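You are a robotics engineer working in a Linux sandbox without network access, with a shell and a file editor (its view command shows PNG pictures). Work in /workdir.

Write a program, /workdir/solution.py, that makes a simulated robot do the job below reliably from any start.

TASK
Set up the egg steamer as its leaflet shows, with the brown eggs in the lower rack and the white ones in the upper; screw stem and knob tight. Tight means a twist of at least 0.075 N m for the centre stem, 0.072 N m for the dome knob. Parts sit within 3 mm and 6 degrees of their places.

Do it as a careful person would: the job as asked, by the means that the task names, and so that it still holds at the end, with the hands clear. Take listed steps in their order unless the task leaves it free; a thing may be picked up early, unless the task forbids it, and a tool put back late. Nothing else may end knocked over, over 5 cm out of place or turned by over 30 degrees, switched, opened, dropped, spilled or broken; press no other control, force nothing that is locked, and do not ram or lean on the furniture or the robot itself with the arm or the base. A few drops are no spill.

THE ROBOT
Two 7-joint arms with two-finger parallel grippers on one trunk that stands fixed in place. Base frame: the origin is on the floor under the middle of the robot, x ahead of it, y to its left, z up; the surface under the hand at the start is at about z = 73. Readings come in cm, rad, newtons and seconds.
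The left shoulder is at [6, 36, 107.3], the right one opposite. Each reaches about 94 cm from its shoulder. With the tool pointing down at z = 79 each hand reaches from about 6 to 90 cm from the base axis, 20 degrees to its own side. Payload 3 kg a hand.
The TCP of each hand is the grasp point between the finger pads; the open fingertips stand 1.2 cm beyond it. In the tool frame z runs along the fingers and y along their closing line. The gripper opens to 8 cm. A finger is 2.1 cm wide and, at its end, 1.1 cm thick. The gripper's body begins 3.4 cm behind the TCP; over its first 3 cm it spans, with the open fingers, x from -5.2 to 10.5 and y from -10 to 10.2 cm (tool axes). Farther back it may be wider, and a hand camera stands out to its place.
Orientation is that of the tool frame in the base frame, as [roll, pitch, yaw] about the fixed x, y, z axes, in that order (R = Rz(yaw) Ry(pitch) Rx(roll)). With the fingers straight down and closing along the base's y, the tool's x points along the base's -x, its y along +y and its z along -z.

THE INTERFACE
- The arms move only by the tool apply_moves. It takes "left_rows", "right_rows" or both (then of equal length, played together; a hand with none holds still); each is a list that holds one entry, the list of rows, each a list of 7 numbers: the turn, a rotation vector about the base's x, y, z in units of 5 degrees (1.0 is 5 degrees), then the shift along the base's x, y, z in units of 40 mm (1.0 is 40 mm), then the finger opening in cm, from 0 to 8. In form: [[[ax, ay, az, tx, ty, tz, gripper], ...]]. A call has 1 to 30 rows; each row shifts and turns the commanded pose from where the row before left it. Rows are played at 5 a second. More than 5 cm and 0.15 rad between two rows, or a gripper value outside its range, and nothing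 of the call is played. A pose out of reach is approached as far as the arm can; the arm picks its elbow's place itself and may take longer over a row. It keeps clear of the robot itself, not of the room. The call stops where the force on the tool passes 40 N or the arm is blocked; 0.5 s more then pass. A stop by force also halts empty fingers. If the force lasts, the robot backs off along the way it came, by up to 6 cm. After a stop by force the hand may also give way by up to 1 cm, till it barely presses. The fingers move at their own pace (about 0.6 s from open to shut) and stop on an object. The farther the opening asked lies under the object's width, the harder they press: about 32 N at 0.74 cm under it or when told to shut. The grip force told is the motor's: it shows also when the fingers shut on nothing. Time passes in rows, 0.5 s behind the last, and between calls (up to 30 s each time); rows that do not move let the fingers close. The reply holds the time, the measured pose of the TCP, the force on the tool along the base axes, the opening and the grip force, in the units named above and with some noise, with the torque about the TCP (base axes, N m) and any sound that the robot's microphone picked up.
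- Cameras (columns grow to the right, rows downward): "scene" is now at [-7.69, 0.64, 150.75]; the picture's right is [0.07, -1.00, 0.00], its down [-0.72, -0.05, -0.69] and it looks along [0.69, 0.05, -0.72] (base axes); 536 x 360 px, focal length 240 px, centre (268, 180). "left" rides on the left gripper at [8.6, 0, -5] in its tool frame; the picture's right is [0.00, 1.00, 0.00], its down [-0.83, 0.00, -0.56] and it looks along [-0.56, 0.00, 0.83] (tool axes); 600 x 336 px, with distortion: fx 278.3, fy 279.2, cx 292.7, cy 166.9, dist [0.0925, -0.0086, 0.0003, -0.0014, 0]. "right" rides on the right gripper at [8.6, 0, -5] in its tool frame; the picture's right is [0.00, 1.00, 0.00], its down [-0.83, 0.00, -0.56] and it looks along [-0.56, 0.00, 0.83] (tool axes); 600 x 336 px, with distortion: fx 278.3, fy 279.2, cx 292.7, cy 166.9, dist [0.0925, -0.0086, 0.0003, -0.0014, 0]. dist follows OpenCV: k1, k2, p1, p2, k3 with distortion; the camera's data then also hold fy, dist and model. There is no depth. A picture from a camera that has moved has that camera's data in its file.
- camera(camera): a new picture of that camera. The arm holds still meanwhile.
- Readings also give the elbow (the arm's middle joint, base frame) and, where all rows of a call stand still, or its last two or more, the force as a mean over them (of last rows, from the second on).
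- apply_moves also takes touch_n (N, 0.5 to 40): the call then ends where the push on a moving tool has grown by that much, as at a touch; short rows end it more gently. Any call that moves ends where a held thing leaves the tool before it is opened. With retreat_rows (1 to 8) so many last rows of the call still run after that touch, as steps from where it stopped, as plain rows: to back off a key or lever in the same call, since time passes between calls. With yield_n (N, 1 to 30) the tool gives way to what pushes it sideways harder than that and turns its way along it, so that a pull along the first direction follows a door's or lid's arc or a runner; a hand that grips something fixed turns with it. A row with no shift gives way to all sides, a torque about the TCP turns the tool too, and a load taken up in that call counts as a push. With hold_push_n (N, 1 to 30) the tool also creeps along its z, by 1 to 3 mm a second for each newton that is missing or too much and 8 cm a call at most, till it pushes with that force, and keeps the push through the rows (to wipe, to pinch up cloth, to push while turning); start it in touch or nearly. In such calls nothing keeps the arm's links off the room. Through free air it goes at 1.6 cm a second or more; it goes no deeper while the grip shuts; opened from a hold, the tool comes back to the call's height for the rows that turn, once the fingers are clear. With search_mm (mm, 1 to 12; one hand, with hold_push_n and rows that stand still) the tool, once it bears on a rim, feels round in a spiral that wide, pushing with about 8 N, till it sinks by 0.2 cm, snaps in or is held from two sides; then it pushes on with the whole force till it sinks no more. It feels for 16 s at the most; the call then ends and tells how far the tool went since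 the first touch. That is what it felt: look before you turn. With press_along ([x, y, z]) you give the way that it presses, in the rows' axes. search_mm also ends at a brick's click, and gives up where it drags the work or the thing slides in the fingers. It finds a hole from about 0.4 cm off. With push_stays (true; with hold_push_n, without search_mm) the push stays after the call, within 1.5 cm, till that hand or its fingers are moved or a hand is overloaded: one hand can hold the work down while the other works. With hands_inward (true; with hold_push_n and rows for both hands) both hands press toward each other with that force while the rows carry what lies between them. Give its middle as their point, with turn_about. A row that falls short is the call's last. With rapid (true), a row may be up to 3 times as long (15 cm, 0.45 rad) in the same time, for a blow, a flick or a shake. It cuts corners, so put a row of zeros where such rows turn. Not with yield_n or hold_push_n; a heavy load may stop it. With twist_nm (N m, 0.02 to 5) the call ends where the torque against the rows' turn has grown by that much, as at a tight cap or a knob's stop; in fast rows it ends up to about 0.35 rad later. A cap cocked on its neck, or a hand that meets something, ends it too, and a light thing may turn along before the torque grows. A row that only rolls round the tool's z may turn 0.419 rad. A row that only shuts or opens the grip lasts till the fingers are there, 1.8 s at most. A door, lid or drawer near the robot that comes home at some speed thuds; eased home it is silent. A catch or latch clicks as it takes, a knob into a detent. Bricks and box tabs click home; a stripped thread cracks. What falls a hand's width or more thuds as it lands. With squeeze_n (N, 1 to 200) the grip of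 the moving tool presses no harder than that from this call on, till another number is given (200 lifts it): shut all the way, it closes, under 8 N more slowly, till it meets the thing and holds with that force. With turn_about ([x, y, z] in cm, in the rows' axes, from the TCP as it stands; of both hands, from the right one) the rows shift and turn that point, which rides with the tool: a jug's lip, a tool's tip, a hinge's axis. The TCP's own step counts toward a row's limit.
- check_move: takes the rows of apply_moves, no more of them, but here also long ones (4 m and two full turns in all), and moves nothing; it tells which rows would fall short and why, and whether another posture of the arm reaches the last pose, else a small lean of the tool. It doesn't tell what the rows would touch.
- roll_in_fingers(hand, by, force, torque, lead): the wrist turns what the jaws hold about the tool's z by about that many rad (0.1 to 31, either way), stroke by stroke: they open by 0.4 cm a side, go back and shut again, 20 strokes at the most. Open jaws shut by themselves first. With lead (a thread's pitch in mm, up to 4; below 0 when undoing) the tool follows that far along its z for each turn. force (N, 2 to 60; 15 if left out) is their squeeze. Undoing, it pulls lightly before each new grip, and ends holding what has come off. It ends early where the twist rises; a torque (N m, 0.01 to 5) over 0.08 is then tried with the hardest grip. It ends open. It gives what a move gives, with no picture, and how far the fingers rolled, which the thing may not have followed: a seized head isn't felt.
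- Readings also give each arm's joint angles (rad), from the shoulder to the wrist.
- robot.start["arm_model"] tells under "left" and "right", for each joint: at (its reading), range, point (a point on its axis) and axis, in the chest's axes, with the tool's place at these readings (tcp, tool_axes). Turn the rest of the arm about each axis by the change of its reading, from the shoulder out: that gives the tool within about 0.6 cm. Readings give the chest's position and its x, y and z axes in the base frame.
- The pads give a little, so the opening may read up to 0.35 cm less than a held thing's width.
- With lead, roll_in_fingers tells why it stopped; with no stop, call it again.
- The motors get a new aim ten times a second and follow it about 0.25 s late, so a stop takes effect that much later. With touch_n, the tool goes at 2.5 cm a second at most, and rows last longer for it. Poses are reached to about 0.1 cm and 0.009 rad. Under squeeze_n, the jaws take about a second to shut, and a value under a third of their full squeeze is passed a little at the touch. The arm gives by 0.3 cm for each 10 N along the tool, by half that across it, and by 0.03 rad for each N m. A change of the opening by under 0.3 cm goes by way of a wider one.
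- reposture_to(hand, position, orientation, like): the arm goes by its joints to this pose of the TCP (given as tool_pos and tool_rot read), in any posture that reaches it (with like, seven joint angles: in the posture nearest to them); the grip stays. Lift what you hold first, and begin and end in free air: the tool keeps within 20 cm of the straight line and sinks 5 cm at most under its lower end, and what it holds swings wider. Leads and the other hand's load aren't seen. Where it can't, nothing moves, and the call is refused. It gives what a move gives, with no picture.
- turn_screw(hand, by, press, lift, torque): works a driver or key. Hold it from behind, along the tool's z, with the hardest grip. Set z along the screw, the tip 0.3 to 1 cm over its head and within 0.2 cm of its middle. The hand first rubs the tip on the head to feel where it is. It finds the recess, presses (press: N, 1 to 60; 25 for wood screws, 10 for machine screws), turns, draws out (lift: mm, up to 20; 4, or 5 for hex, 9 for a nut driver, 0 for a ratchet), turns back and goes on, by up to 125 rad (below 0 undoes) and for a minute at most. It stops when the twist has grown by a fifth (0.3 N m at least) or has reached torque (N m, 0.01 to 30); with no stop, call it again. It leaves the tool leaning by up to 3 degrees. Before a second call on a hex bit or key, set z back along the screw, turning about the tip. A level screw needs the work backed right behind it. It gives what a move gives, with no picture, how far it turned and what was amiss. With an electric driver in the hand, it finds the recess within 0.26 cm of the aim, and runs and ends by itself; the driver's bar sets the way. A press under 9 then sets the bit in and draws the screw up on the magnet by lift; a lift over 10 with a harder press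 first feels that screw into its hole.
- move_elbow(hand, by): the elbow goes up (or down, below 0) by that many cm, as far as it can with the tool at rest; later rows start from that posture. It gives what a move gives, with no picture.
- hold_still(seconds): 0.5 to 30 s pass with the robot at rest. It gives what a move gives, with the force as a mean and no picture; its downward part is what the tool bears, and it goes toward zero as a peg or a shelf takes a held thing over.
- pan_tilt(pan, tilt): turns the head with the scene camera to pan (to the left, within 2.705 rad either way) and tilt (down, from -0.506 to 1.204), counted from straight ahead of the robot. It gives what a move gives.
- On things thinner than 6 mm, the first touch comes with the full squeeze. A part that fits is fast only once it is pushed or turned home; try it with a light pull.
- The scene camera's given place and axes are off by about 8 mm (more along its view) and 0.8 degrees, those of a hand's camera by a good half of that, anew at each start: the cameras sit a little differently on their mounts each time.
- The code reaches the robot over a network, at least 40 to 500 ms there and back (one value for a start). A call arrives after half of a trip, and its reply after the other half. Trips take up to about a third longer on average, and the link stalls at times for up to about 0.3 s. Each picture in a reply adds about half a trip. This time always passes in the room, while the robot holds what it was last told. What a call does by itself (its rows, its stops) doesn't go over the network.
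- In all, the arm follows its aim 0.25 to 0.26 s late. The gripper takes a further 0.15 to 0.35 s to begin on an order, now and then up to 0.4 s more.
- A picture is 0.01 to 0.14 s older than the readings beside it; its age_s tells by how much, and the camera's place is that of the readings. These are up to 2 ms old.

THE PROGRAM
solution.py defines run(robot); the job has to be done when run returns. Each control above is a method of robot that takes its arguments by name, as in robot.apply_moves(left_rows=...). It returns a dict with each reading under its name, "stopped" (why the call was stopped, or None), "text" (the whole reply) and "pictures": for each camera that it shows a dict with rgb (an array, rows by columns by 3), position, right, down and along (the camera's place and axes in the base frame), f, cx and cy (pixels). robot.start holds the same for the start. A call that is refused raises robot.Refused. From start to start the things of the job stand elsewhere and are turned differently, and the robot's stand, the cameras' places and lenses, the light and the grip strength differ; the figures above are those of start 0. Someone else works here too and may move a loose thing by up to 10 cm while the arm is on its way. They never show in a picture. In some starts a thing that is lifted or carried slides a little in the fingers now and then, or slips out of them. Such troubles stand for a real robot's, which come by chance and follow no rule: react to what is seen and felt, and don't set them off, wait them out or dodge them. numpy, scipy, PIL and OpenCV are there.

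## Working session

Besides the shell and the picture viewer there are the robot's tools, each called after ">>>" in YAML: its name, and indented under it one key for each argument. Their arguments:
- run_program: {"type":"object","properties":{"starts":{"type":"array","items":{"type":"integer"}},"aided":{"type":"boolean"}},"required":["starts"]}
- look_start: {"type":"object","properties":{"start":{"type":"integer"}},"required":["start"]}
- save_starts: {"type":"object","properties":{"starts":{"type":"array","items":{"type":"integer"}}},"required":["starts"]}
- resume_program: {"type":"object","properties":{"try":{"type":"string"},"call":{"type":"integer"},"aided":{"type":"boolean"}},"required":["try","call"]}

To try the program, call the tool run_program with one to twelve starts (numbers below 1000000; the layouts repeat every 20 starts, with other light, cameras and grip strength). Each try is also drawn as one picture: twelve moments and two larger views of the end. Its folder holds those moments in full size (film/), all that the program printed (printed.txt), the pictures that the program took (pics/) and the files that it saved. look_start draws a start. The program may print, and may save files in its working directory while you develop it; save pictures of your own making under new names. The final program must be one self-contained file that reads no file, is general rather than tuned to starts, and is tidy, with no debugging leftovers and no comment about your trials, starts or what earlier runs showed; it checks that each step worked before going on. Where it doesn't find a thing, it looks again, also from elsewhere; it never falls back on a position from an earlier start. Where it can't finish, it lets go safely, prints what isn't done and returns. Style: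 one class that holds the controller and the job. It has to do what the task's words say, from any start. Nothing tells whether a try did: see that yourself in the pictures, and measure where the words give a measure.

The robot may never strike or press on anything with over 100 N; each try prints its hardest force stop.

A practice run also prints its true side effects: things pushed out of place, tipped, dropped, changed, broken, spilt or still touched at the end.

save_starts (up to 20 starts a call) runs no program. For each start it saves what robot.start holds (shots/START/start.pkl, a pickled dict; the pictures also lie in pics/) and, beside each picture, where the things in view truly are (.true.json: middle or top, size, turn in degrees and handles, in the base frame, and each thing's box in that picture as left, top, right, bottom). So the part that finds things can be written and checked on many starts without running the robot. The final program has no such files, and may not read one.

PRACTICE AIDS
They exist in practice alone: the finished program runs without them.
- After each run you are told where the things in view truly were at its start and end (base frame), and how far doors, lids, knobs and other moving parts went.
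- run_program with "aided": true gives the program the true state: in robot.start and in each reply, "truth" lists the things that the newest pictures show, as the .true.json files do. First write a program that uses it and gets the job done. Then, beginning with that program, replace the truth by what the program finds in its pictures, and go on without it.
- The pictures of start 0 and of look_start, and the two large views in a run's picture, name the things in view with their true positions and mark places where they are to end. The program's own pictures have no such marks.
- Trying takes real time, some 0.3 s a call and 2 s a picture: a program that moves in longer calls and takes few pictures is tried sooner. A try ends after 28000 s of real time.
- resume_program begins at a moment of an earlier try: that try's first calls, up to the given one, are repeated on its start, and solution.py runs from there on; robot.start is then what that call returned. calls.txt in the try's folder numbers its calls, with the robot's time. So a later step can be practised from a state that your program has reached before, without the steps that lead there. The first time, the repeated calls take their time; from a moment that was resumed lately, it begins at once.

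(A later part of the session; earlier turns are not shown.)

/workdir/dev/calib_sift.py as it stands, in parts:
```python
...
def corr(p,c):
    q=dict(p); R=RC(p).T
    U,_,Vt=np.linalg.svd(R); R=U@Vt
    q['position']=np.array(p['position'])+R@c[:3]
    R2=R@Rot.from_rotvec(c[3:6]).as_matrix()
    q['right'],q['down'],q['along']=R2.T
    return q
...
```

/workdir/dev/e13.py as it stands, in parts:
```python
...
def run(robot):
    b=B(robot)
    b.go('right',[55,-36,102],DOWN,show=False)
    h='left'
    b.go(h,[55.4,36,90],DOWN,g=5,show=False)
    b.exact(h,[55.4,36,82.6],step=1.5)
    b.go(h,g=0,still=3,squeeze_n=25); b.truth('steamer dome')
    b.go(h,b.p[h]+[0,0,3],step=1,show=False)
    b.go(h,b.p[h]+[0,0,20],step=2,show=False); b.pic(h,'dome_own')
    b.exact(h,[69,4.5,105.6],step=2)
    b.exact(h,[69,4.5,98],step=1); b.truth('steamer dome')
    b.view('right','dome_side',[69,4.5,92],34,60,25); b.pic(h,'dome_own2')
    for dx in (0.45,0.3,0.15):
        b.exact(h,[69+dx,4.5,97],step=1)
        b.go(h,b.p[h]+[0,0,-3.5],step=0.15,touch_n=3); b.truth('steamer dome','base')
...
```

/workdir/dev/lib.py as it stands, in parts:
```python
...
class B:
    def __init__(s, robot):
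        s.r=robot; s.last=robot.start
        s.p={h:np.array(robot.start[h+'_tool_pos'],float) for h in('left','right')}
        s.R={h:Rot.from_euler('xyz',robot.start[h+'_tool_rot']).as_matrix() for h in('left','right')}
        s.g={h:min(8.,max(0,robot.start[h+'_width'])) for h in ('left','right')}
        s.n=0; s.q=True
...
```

View /workdir/dev/v.png

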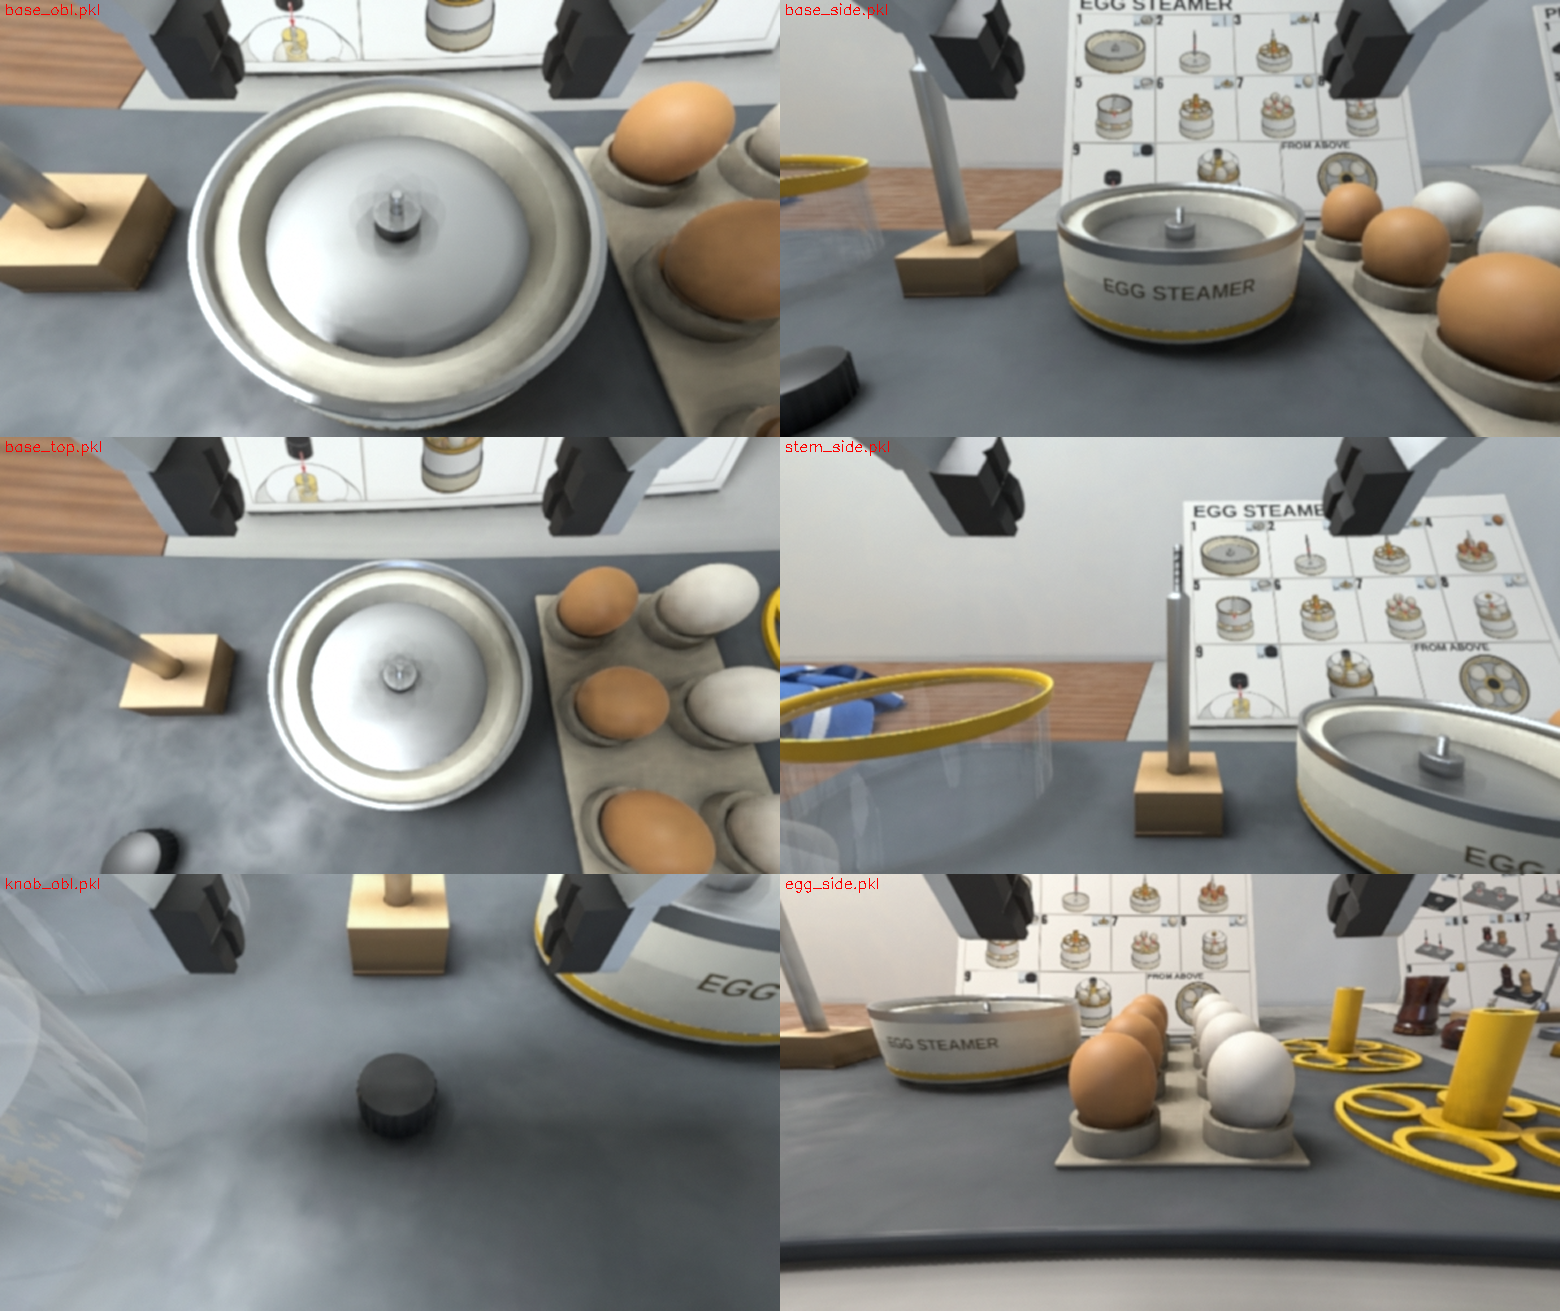

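```bash
mkdir -p /workdir/src; cd /workdir; cat > src/a_head.py <<'EOF'
"""Assemble the egg steamer: stem, rack, brown eggs, riser, rack, white eggs, dome, knob.

Every part is described by a few solids of revolution. The same solids serve to find and
measure the parts in pictures (by their outlines) and to keep the hands clear of them.
Lengths are in cm, angles in degrees unless a name or a comment says otherwise.
"""
from types import SimpleNamespace as Record

import cv2
import numpy as np
from scipy.spatial.transform import Rotation

# An outline is an edge in one of these tones; the part is on the stronger side (ANY: on either).
YELLOW, BROWN, LIGHT, DARK, ANY = range(5)

EGG_RADIUS, EGG_HALF = 2.1, 2.8
NEST_RADIUS = 4.28
NESTS = [NEST_RADIUS * np.array([x, y]) / np.sqrt(2) for x, y in ((1, 1), (1, -1), (-1, 1), (-1, -1))]

# Tubes of each part above its foot: inner and outer radius, bottom, top, tone (None: no outline), centre.
TUBES = {
    'base': [(0, 7.5, 0.3, 3.6, None), (6.15, 7.5, 3.6, 4.95, None), (7.35, 7.6, 4.95, 5.7, ANY),
             (0, 1.0, 3.6, 4.55, ANY), (0, 0.3, 4.55, 5.6, None)],
    'stem': [(0, 0.66, 0, 13.4, ANY), (0, 0.29, 13.4, 16.1, ANY)],
    'holder': [(0.8, 3.2, 0, 2.8, None)],
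    'rack': [(6.15, 6.6, 0, 0.4, YELLOW), (0.75, 2.06, 0, 0.4, YELLOW), (0.75, 1.2, 0.4, 6.4, YELLOW)]
            + [(1.74, 2.26, 0, 0.4, YELLOW, nest) for nest in NESTS],
    'cup': [(1.7, 2.35, 0, 1.8, None)],
    'riser': [(7.15, 7.5, 6.0, 7.1, YELLOW)],
    'dome': [(0.35, 1.4, 7.1, 8.3, YELLOW)],
    'knob': [(0, 1.55, 0, 2.0, DARK)],
}
# Clear walls: in the way of the hands, but not of the view.
GLASS = {'riser': [(6.85, 7.15, 0, 6.5)], 'dome': [(0, 7.15, 0, 6.0), (0, 5.8, 6.0, 7.1)]}
# Circles drawn on a face: radius, height, the face's normal and the way to the weaker side (both r, z), tone.
LINES = {
    'base': [(7.5, 0.45, (1, 0), (0, -1), YELLOW), (7.5, 1.0, (1, 0), (0, 1), YELLOW),
             (5.6, 3.6, (0, 1), (1, 0), ANY), (6.15, 5.0, (0, 1), (-1, 0), LIGHT),
             (7.15, 5.0, (0, 1), (1, 0), LIGHT)],
    'rack': [(0.75, 6.4, (0, 1), (-1, 0), YELLOW)],
    'dome': [(0.35, 8.3, (0, 1), (-1, 0), YELLOW)],
}
EGG_TONES = {'brown': BROWN, 'white': LIGHT}

# The hand without its fingers, as boxes in the tool frame: lowest and highest corner.
HAND_BOXES = np.array([
    [[-3.2, -10.3, -10.0], [3.2, 10.3, -3.45]],
    [[-5.2, -2.1, -9.5], [-3.2, 2.1, -4.7]],
    [[-4.8, -4.8, -26.0], [4.8, 4.8, -10.0]],
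    [[3.2, -1.2, -10.5], [8.0, 1.2, -6.5]],
    [[7.3, -1.7, -7.5], [10.5, 1.7, -3.9]]])
# Slices of a finger: from z, to z, thickness.
FINGER = ((0.2, 1.2, 1.6), (-0.8, 0.2, 2.0), (-1.8, -0.8, 2.45), (-3.5, -1.8, 2.9))
FINGER_HALF_WIDTH = 1.05

UP = np.array([0.0, 0.0, 1.0])


def unit(v):
    return v / np.maximum(np.linalg.norm(v, axis=-1, keepdims=True), 1e-9)


def turn(vector):
    """Rotation matrix of a rotation vector (rad)."""
    return Rotation.from_rotvec(vector).as_matrix()


def turn_of(matrix):
    """Rotation vector (rad) of a rotation matrix."""
    return Rotation.from_matrix(matrix).as_rotvec()


def about_z(degrees):
    return turn(np.radians(degrees) * UP)


def heading(degrees):
    return about_z(degrees)[:, 0]


def tool_axes(yaw, lean=0.0):
    """Fingers down, then swung forward by lean toward the heading yaw; the camera trails low."""
    return about_z(yaw) @ turn([0, -np.radians(lean), 0]) @ np.diag([-1.0, 1.0, -1.0])


def new_part(kind, pos, yaw=0.0):
    return Record(kind=kind, pos=np.array(pos, float), rot=about_z(yaw))


def outline(part, eye, focal):
    """Points of a part's outline as seen from eye: places, tangents, outward directions and tones."""
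    eye = (eye - part.pos) @ part.rot
    spacing = max(4.0 * np.linalg.norm(eye - 3 * UP) / focal, 0.1)
    pieces = []

    def add(points, tangents, outward, tone):
        pieces.append((points, np.broadcast_to(tangents, points.shape), np.broadcast_to(outward, points.shape),
                       np.full(len(points), tone)))

    def spokes(radius):
        angles = np.linspace(0, 2 * np.pi, int(np.clip(2 * np.pi * radius / spacing, 14, 140)), endpoint=False)
        return np.stack([np.cos(angles), np.sin(angles), 0 * angles], axis=1)

    if part.kind in EGG_TONES:
        radii = np.array([EGG_RADIUS, EGG_RADIUS, EGG_HALF])
        seen_from = (eye - EGG_HALF * UP) / radii
        far = seen_from @ seen_from
        first = unit(np.cross(seen_from, [0.01, 0.02, 1.0]))
        plane = np.array([first, unit(np.cross(seen_from, first)), unit(seen_from)])
        ring = spokes(1.5 * EGG_HALF) @ plane
        sphere = seen_from / far + np.sqrt(max(1 - 1 / far, 0)) * ring
        add(sphere * radii + EGG_HALF * UP, np.cross(plane[2], ring) * radii, sphere / radii, EGG_TONES[part.kind])
    for inner, outer, bottom, top, tone, *at in TUBES.get(part.kind, []):
        if tone is None:
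            continue
        centre = np.append(at[0] if at else (0.0, 0.0), 0.0)
        rel = eye - centre
        for radius, side in ((outer, 1), (inner, -1))[:2 if inner > 1 else 1]:
            out = spokes(radius)
            wall_seen = side * (out @ rel - radius) > 0
            for z, face in ((top, 1), (bottom, -1)):
                edge = out[wall_seen != (face * (rel[2] - z) > 0)]
                add(centre + radius * edge + z * UP, np.cross(UP, edge), side * edge + face * UP, tone)
        distance = np.hypot(*rel[:2])
        heights = np.arange(bottom + spacing / 2, top - spacing / 4, spacing)
        if distance > outer and len(heights):
            for way in (1, -1):
                out = heading(np.degrees(np.arctan2(rel[1], rel[0]) + way * np.arccos(outer / distance)))
                add(centre + outer * out + heights[:, None] * UP, UP, out, tone)
    for radius, z, normal, weaker, tone in LINES.get(part.kind, []):
        out = spokes(radius)
        points = radius * out + z * UP
        facing = np.sum(unit(eye - points) * (normal[0] * out + normal[1] * UP), axis=1) > 0.15
        out = out[facing]
        add(points[facing], np.cross(UP, out), weaker[0] * out + weaker[1] * UP, tone)
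    points, tangents, outward, tones = (np.concatenate(column) for column in zip(*pieces))
    return points @ part.rot.T + part.pos, unit(tangents) @ part.rot.T, unit(outward) @ part.rot.T, tones


def solids(parts, glass):
    """The parts' tubes (origin, axis, inner, outer, bottom, top) and eggs (centre, axis) as two tables."""
    tubes, eggs = [], []
    for part in parts:
        axis = part.rot[:, 2]
        if part.kind in EGG_TONES:
            eggs.append([*(part.pos + EGG_HALF * axis), *axis])
        for tube in TUBES.get(part.kind, []) + (GLASS.get(part.kind, []) if glass else []):
            origin = part.pos + (part.rot[:, :2] @ tube[5] if len(tube) > 5 else 0)
            tubes.append([*origin, *axis, *tube[:4]])
    return np.reshape(tubes, (-1, 10)), np.reshape(eggs, (-1, 6))


def split(vectors, axes):
    """Components of vectors along and across axes."""
    along = np.sum(vectors * axes, axis=-1)
    return along, vectors - along[..., None] * axes


def hidden_by_parts(points, eye, parts):
    """Which points have one of the parts between them and eye."""
    tubes, eggs = solids(parts, glass=False)
    rays = (eye - points)[:, None]
    z, across = split(points[:, None] - tubes[:, :3], tubes[:, 3:6])
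    rise, drift = split(rays, tubes[:, 3:6])
    ends = np.sort([(tubes[:, k] - z) / (rise + 1e-9) for k in (8, 9)], axis=0).clip(0, 1)
    nearest = np.clip(-np.sum(across * drift, axis=-1) / (np.sum(drift ** 2, axis=-1) + 1e-9), *ends)
    first, last, least = (np.linalg.norm(across + t[..., None] * drift, axis=-1) for t in (*ends, nearest))
    hit = (ends[1] > ends[0]) & (least < tubes[:, 7]) & (np.maximum(first, last) > tubes[:, 6])

    def rounded(vectors):
        along, sideways = split(vectors, eggs[:, 3:])
        return sideways / EGG_RADIUS + along[..., None] * eggs[:, 3:] / EGG_HALF

    start, way = rounded(points[:, None] - eggs[:, :3]), rounded(rays)
    t = np.clip(-np.sum(start * way, axis=-1) / np.sum(way ** 2, axis=-1), 0, 1)
    return hit.any(axis=1) | (np.linalg.norm(start + t[..., None] * way, axis=-1) < 1).any(axis=1)


def hidden_by_boxes(points, eye, boxes):
    """Which points have one of the boxes between them and eye (all in one frame)."""
    t = (boxes[None] - points[:, None, None]) / (eye - points + 1e-9)[:, None, None]
    enter, leave = t.min(axis=2).max(axis=-1).clip(0, 1), t.max(axis=2).min(axis=-1).clip(0, 1)
    return (leave > enter).any(axis=1)


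def finger_boxes(opening):
    boxes = [[[-FINGER_HALF_WIDTH, opening / 2, low], [FINGER_HALF_WIDTH, opening / 2 + thick, high]]
             for low, high, thick in FINGER]
    return np.concatenate([boxes, np.sort(np.multiply(boxes, [1, -1, 1]), axis=1)])


EOF
cat > src/b_vision.py <<'EOF'
class SteamerJob:
    """The controller and the job."""

    # ------------------------------------------------------------------ pictures

    def make_view(self, camera, picture, hands):
        """A picture with its tones and its camera; hands lists each hand's place, axes and opening."""
        rgb = picture['rgb'].astype(np.float32)
        pixels = rgb[::4, ::4].reshape(-1, 3)
        pixels = pixels[(pixels.min(axis=1) > 20) & (pixels.max(axis=1) < 245)]
        grey = np.median(pixels / pixels.mean(axis=1, keepdims=True), axis=0)
        red, green, blue = cv2.split(cv2.GaussianBlur(rgb / (255 * grey).astype(np.float32), (0, 0), 0.6))
        light = (red + green + blue) / 3
        axes = np.array([picture['right'], picture['down'], picture['along']], float).T
        return Record(camera=camera, hands=hands, place=np.array(picture['position'], float),
                      axes=Rotation.from_matrix(axes).as_matrix(), size=np.array(light.shape[::-1]),
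                      focal=np.array([picture['f'], picture.get('fy', picture['f'])], float),
                      centre=np.array([picture['cx'], picture['cy']], float),
                      lens=np.array(picture.get('dist', np.zeros(5)), float),
                      tones=[1.5 * green - blue - 0.5 * red, red - 0.5 * (green + blue), light, -light, light])

    def eye(self, view):
        """Place and axes of a view's camera, with the error of its mount taken out."""
        mount = self.mounts[view.camera]
        return view.place + view.axes @ mount[:3], view.axes @ turn(mount[3:])

    def project(self, view, points):
        """Pixels of points; those outside the lens's field land far off the picture."""
        place, axes = self.eye(view)
        local = (points - place) @ axes
        depth = np.maximum(local[..., 2], 1e-3)
        x, y = (np.clip(local[..., k] / depth, -2, 2) for k in (0, 1))
        k1, k2, p1, p2, k3 = view.lens
        square = x * x + y * y
        gain = 1 + square * (k1 + square * (k2 + square * k3))
        bent = np.stack([x * gain + 2 * p1 * x * y + p2 * (square + 2 * x * x),
                         y * gain + 2 * p2 * x * y + p1 * (square + 2 * y * y)], axis=-1)
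        return bent * view.focal + view.centre

    def in_picture(self, view, pixels, margin=3):
        return np.all((pixels > margin) & (pixels < view.size - 1 - margin), axis=-1)

    def hidden_by_hands(self, view, points):
        eye = self.eye(view)[0]
        hidden = np.zeros(len(points), bool)
        for hand, (place, axes, opening) in view.hands.items():
            boxes = np.concatenate([finger_boxes(opening), HAND_BOXES[:2 if hand == view.camera else None]])
            hidden |= hidden_by_boxes((points - place) @ axes, (eye - place) @ axes, boxes)
        return hidden

    def visible_outline(self, view, part, others):
        """The outline points that a view can see: places, pixels, outward normals in the picture, tones."""
        eye = self.eye(view)[0]
        points, tangents, outward, tones = outline(part, eye, view.focal[0])
        normals = unit(np.cross(tangents, eye - points))
        normals *= np.sign(np.sum(normals * outward, axis=1, keepdims=True))
        pixels = self.project(view, points)
        seen = self.in_picture(view, pixels)
        beside = (points + 0.07 * normals + 0.2 * unit(eye - points))[seen]
        seen[seen] = ~(hidden_by_parts(beside, eye, others) | self.hidden_by_hands(view, beside))
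        points, pixels = points[seen], pixels[seen]
        along = unit(self.project(view, points + 0.01 * tangents[seen]) - pixels)
        across = along[:, ::-1] * [1, -1]
        away = self.project(view, points + 0.01 * normals[seen]) - pixels
        return points, pixels, across * np.sign(np.sum(across * away, axis=1, keepdims=True)), tones[seen]

    def find_edges(self, view, pixels, normals, tones, reach):
        """For each outline point the offset (px) of the best edge along its normal, and its strength."""
        steps = np.arange(-reach - 1, reach + 1.01, 0.5)
        profiles = np.zeros((len(pixels), len(steps)), np.float32)
        for tone in np.unique(tones):
            rows = tones == tone
            for slide in (-1.2, 0, 1.2):
                spots = (pixels[rows] + slide * normals[rows, ::-1] * [1, -1])[:, None] \
                    + steps[:, None] * normals[rows, None]
                profiles[rows] += cv2.remap(view.tones[tone], spots.astype(np.float32), None, cv2.INTER_CUBIC,
                                            borderMode=cv2.BORDER_REPLICATE) / 3
        fall = profiles[:, :-2] - profiles[:, 2:]
        fall[tones == ANY] = np.abs(fall[tones == ANY])
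        before, middle, after = fall[:, :-2], fall[:, 1:-1], fall[:, 2:]
        offsets = steps[2:-2]
        merit = np.sqrt(np.clip(middle, 0, 0.15)) * np.exp(-(offsets / reach) ** 2) \
            * ((middle >= before) & (middle > after) & (middle > 0.01))
        at = np.arange(len(pixels)), merit.argmax(axis=1)
        nudge = 0.25 * (before[at] - after[at]) / np.minimum(before[at] - 2 * middle[at] + after[at], -1e-6)
        return offsets[at[1]] + nudge.clip(-0.5, 0.5), middle[at] * (merit[at] > 0)

    def fit(self, views, groups, others=(), reaches=(5, 3.5, 2.5, 2, 2), calibrate=False):
        """Move groups of parts till their outlines lie on the edges in the views.

        Each group is a list of parts that move as one, with the spread (three shifts in cm, three turns
        in degrees, base axes) that is likely for it. With calibrate the cameras' mounts are fitted too.
        Each part is left with how many of its outline points were in sight and what share met an edge.
        """
        everything = [part for parts, _ in groups for part in parts]
        everything += [part for part in others if not any(part is known for known in everything)]
        cameras = sorted({view.camera for view in views}) if calibrate else []
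        spread = np.concatenate([spread for _, spread in groups] + [[0.5] * 3 + [0.6] * 3] * len(cameras))
        spread = spread * np.tile([1, 1, 1] + [np.radians(1)] * 3, len(spread) // 6)
        moved = np.concatenate([np.zeros(6 * len(groups))] + [self.mounts[camera] for camera in cameras])
        for reach in reaches:
            rows, gaps, weights, owners = [np.zeros((0, len(spread)))], [[]], [[]], []
            pivots = [parts[0].pos + 3 * parts[0].rot[:, 2] for parts, _ in groups]
            for view in views:
                place, axes = self.eye(view)
                for index, (parts, _) in enumerate(groups):
                    for part in parts:
                        if part.kind in ('cup', 'holder'):
                            continue
                        points, pixels, normals, tones = self.visible_outline(view, part, everything)
                        if not len(points):
                            continue
                        gap, strength = self.find_edges(view, pixels, normals, tones, reach)
                        pull = np.stack([np.sum((self.project(view, points + 0.01 * axis) - pixels) * normals, axis=1)
                                         for axis in np.eye(3)], axis=1) / 0.01
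                        row = np.zeros((len(points), len(spread)))
                        row[:, 6 * index:6 * index + 6] = np.hstack([pull, np.cross(points - pivots[index], pull)])
                        if calibrate:
                            at = 6 * (len(groups) + cameras.index(view.camera))
                            row[:, at:at + 6] = -np.hstack([pull @ axes, np.cross(points - place, pull) @ axes])
                        rows.append(row)
                        gaps.append(gap)
                        weights.append(np.minimum(strength / 0.05, 1))
                        owners += [id(part)] * len(points)
            rows, gaps, weights, owners = *map(np.concatenate, (rows, gaps, weights)), np.array(owners)
            step, stiffness = np.zeros(len(spread)), 1 / np.maximum(spread, 1e-5) ** 2
            for width in np.geomspace(reach, max(0.2 * reach, 0.45), 6):
                weighted = rows.T * (weights / (1 + ((gaps - rows @ step) / width) ** 2) ** 2)
                step = np.linalg.solve(weighted @ rows + np.diag(stiffness), weighted @ gaps - stiffness * moved)
            moved += step
            met = (weights > 0) & (np.abs(gaps - rows @ step) < 0.9)
            for (parts, _), pivot, change in zip(groups, pivots, step.reshape(-1, 6)):
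                for part in parts:
                    part.pos = pivot + change[:3] + turn(change[3:]) @ (part.pos - pivot)
                    part.rot = turn(change[3:]) @ part.rot
                    mine = owners == id(part)
                    part.sighted, part.share = int(np.sum(mine)), np.sum(met & mine) / max(np.sum(mine), 1)
            for camera, mount in zip(cameras, moved[6 * len(groups):].reshape(-1, 6)):
                self.mounts[camera] = mount.copy()

    def edge_maps(self, view, tone):
        """For each of 16 directions, how well an edge of that tone falls off toward it near each pixel."""
        cache = view.__dict__.setdefault('maps', {})
        if tone not in cache:
            slope_x, slope_y = (-cv2.Sobel(view.tones[tone], cv2.CV_32F, *order, scale=1 / 8)
                                for order in ((1, 0), (0, 1)))
            size = np.hypot(slope_x, slope_y) + 1e-6
            strength = np.clip((size - 0.006) / (0.015 if tone >= LIGHT else 0.025), 0, 1)
            maps = []
            for angle in np.arange(16) * np.pi / 8:
                agree = (slope_x * float(np.cos(angle)) + slope_y * float(np.sin(angle))) / size
                agree = np.clip(((np.abs(agree) if tone == ANY else agree) - 0.8) / 0.16, 0, 1)
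                maps.append(cv2.GaussianBlur(strength * agree, (0, 0), 0.8))
            cache[tone] = (255 * np.array(maps)).astype(np.uint8)
        return cache[tone]

    def match_map(self, views, sample, centre, half, step):
        """How well a part like sample matches the views at each spot of a grid round centre."""
        tile = 24
        counts = [int(np.ceil(2 * side / step / tile)) for side in half]
        xs, ys = (middle + step * (np.arange(count * tile) - count * tile / 2) for middle, count in zip(centre, counts))
        total, sighted = np.zeros((2, len(xs), len(ys)))
        for view, i, j in ((v, i, j) for v in views for i in range(counts[0]) for j in range(counts[1])):
            cell = np.s_[i * tile:(i + 1) * tile, j * tile:(j + 1) * tile]
            spots = np.stack(np.meshgrid(xs[cell[0]], ys[cell[1]], sample.pos[2], indexing='ij'), axis=-1)
            spots = spots.reshape(-1, 1, 3)
            shown = self.in_picture(view, self.project(view, spots[:, 0] + 2 * UP), -20)
            if not shown.any():
                continue
            part = Record(kind=sample.kind, rot=sample.rot, pos=spots[shown, 0].mean(axis=0))
            wide = Record(**{**vars(view), 'hands': {}, 'size': view.size + 600, 'centre': view.centre + 300})
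            points, _, normals, tones = self.visible_outline(wide, part, [part])
            if len(points) < 8:
                continue
            chosen = np.linspace(0, len(points) - 1, min(len(points), 90)).astype(int)
            points, normals, tones = points[chosen], normals[chosen], tones[chosen]
            pixels = self.project(view, points - part.pos + spots)
            inside = self.in_picture(view, pixels, 1)
            column, row = np.moveaxis(np.rint(pixels).astype(int) * inside[..., None], -1, 0)
            way = np.rint(np.arctan2(normals[:, 1], normals[:, 0]) * 8 / np.pi).astype(int) % 16
            match = np.zeros(inside.shape)
            for tone in np.unique(tones):
                mine = tones == tone
                match[:, mine] = self.edge_maps(view, tone)[way[mine], row[:, mine], column[:, mine]] / 255
            inside &= ~self.hand_mask(view)[row, column]
            total[cell] += (match * inside).mean(axis=1).reshape(tile, tile)
            sighted[cell] += inside.mean(axis=1).reshape(tile, tile)
        return xs, ys, total / (np.maximum(sighted, 0.6) + 0.1)

    def hand_mask(self, view):
        """The pixels that a hand's own fingers cover."""
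        if not hasattr(view, 'mask'):
            mask = np.zeros(view.size[::-1], np.uint8)
            if view.camera in view.hands:
                place, axes, opening = view.hands[view.camera]
                for box in finger_boxes(opening):
                    corners = np.stack(np.meshgrid(*box.T), axis=-1).reshape(-1, 3)
                    pixels = self.project(view, place + corners @ axes.T)
                    cv2.fillConvexPoly(mask, cv2.convexHull(pixels.astype(np.int32)), 1)
            view.mask = mask > 0
        return view.mask

    def candidates(self, views, kind, height, centre, half, count):
        """The best matches for an upright part whose foot is at that height, best first."""
        step = 0.3 if views[0].camera != 'scene' else 0.45
        xs, ys, match = self.match_map(views, new_part(kind, [0, 0, height]), centre, half, step)
        found = []
        for _ in range(count):
            i, j = np.unravel_index(match.argmax(), match.shape)
            part = new_part(kind, [xs[i], ys[j], height])
            part.match = match[i, j]
            found.append(part)
            match[np.hypot(xs[:, None] - xs[i], ys - ys[j]) < 3.0] = 0
        return found

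EOF
cat > dev/off.py <<'EOF'
"""offline helpers"""
import pickle,glob,json,sys,time,numpy as np,cv2
src=''.join(open(f).read() for f in sorted(glob.glob('/workdir/src/[a-y]_*.py')))
exec(compile(src,'src','exec'))
np.set_printoptions(precision=3,suppress=True,linewidth=200)
def job():
    j=SteamerJob.__new__(SteamerJob); j.mounts={c:np.zeros(6) for c in('left','right','scene')}; return j
def hands_of(l):
    return {h:(np.array(l[h+'_tool_pos'],float),Rotation.from_euler('xyz',l[h+'_tool_rot']).as_matrix(),l[h+'_width']) for h in('left','right')}
def load(j,f):
    d=pickle.load(open(f,'rb')); hs=hands_of(d['last']); pos=np.array(d['pic']['position'])
    cam=d.get('camera') or ('scene' if pos[2]>140 else min(hs,key=lambda h:np.linalg.norm(hs[h][0]+hs[h][1]@[8.6,0,-5]-pos)))
    v=j.make_view(cam,d['pic'],hs); v.rgb=d['pic']['rgb']; v.name=f.split('/')[-1]; v.data=d; return v
KIND={'steamer base':'base','egg rack':'rack','brown egg':'brown','white egg':'white','riser ring':'riser','steamer dome':'dome','centre stem':'stem','dome knob':'knob'}
def layout():
    P=[new_part('base',[69,4.5,74.2]),new_part('stem',[70,19.5,74.5]),new_part('knob',[59,19.5,74.2]),new_part('riser',[72.6,36,74.2]),new_part('dome',[55.4,36,74.2]),new_part('rack',[55.6,-28.3,74.2]),new_part('rack',[72.4,-28.3,74.2])]
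    O=[new_part('holder',[70,19.5,74.2])]
    for k,y in(('brown',-8.9),('white',-15.7)):
        for x in(53.5,60.5,67.5,74.5): P.append(new_part(k,[x,y,74.6])); O.append(new_part('cup',[x,y,74.2]))
    return P,O
def draw(j,v,parts,others=(),sc=2,reach=2):
    im=cv2.resize(np.ascontiguousarray(v.rgb[:,:,::-1]),None,fx=sc,fy=sc,interpolation=cv2.INTER_CUBIC)
    for p in parts:
        if p.kind in('cup','holder'): continue
        P,px,n,t=j.visible_outline(v,p,list(parts)+list(others))
        if not len(P): continue
        g,s=j.find_edges(v,px,n,t,reach)
        for q,gg,ss in zip(px,g,s):
            col=(255,0,255) if ss==0 else (0,255,0) if abs(gg)<.9 else (0,0,255)
            cv2.circle(im,tuple(np.rint(((q+.5)*sc-.5)*16).astype(int)),14,col,-1,cv2.LINE_AA,4)
    if v.camera!='scene': im=np.ascontiguousarray(im[::-1,::-1])
    cv2.putText(im,v.name,(4,14),0,.5,(0,0,255),1)
    return im
def mont(ims,cols=2,out='/workdir/dev/v.png'):
    H=max(i.shape[0] for i in ims);W=max(i.shape[1] for i in ims)
    ims=[np.pad(i,((0,H-i.shape[0]),(0,W-i.shape[1]),(0,0))) for i in ims]
    while len(ims)%cols: ims.append(ims[0]*0)
    cv2.imwrite(out,np.vstack([np.hstack(ims[i:i+cols]) for i in range(0,len(ims),cols)]))
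def tilt(p): return np.degrees(np.arccos(np.clip(p.rot[2,2],-1,1)))
def yaw(p): return np.degrees(np.arctan2(p.rot[1,0],p.rot[0,0]))
EOF
cat > dev/t1.py <<'EOF'
from off import *
j=job()
fs=sorted(glob.glob('../runs/005_start0/c[lr]?.pkl'))+[f for f in sorted(glob.glob('../runs/004_start0/*.pkl')) if 'grip' not in f]
V=[load(j,f) for f in fs]
P,O=layout()
t=time.time()
j.fit(V,[([p],[1e-4]*6) for p in P],O,reaches=(8,6,4,3,2,2),calibrate=True)
print(time.time()-t,j.mounts)
pickle.dump(j.mounts,open('m0.pkl','wb'))
for p in P: print(p.kind,p.pos,p.sighted,round(p.share,2))
mont([draw(j,v,P,O,sc=1.5) for v in V if v.name[:-4] in('cl0','cr0','base_obl','base_side','rack_obl','egg_side')])
EOF
cd dev; python t1.py
```

```text
22.198861837387085 {'left': array([-0.262,  0.023,  0.429, -0.005,  0.008, -0.   ]), 'right': array([ 0.121, -0.776,  0.186,  0.007,  0.   ,  0.004]), 'scene': array([0., 0., 0., 0., 0., 0.])}
base [69.   4.5 74.2] 6598 0.55
stem [70.  19.5 74.5] 1018 0.72
knob [59.  19.5 74.2] 558 0.47
riser [72.6 36.  74.2] 1991 0.43
dome [55.4 36.  74.2] 232 0.69
rack [ 55.6 -28.3  74.2] 5698 0.62
rack [ 72.4 -28.3  74.2] 3168 0.66
brown [53.5 -8.9 74.6] 533 0.6
brown [60.5 -8.9 74.6] 669 0.67
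brown [67.5 -8.9 74.6] 609 0.63
brown [74.5 -8.9 74.6] 443 0.68
white [ 53.5 -15.7  74.6] 774 0.52
white [ 60.5 -15.7  74.6] 723 0.58
white [ 67.5 -15.7  74.6] 494 0.62
white [ 74.5 -15.7  74.6] 423 0.56
```

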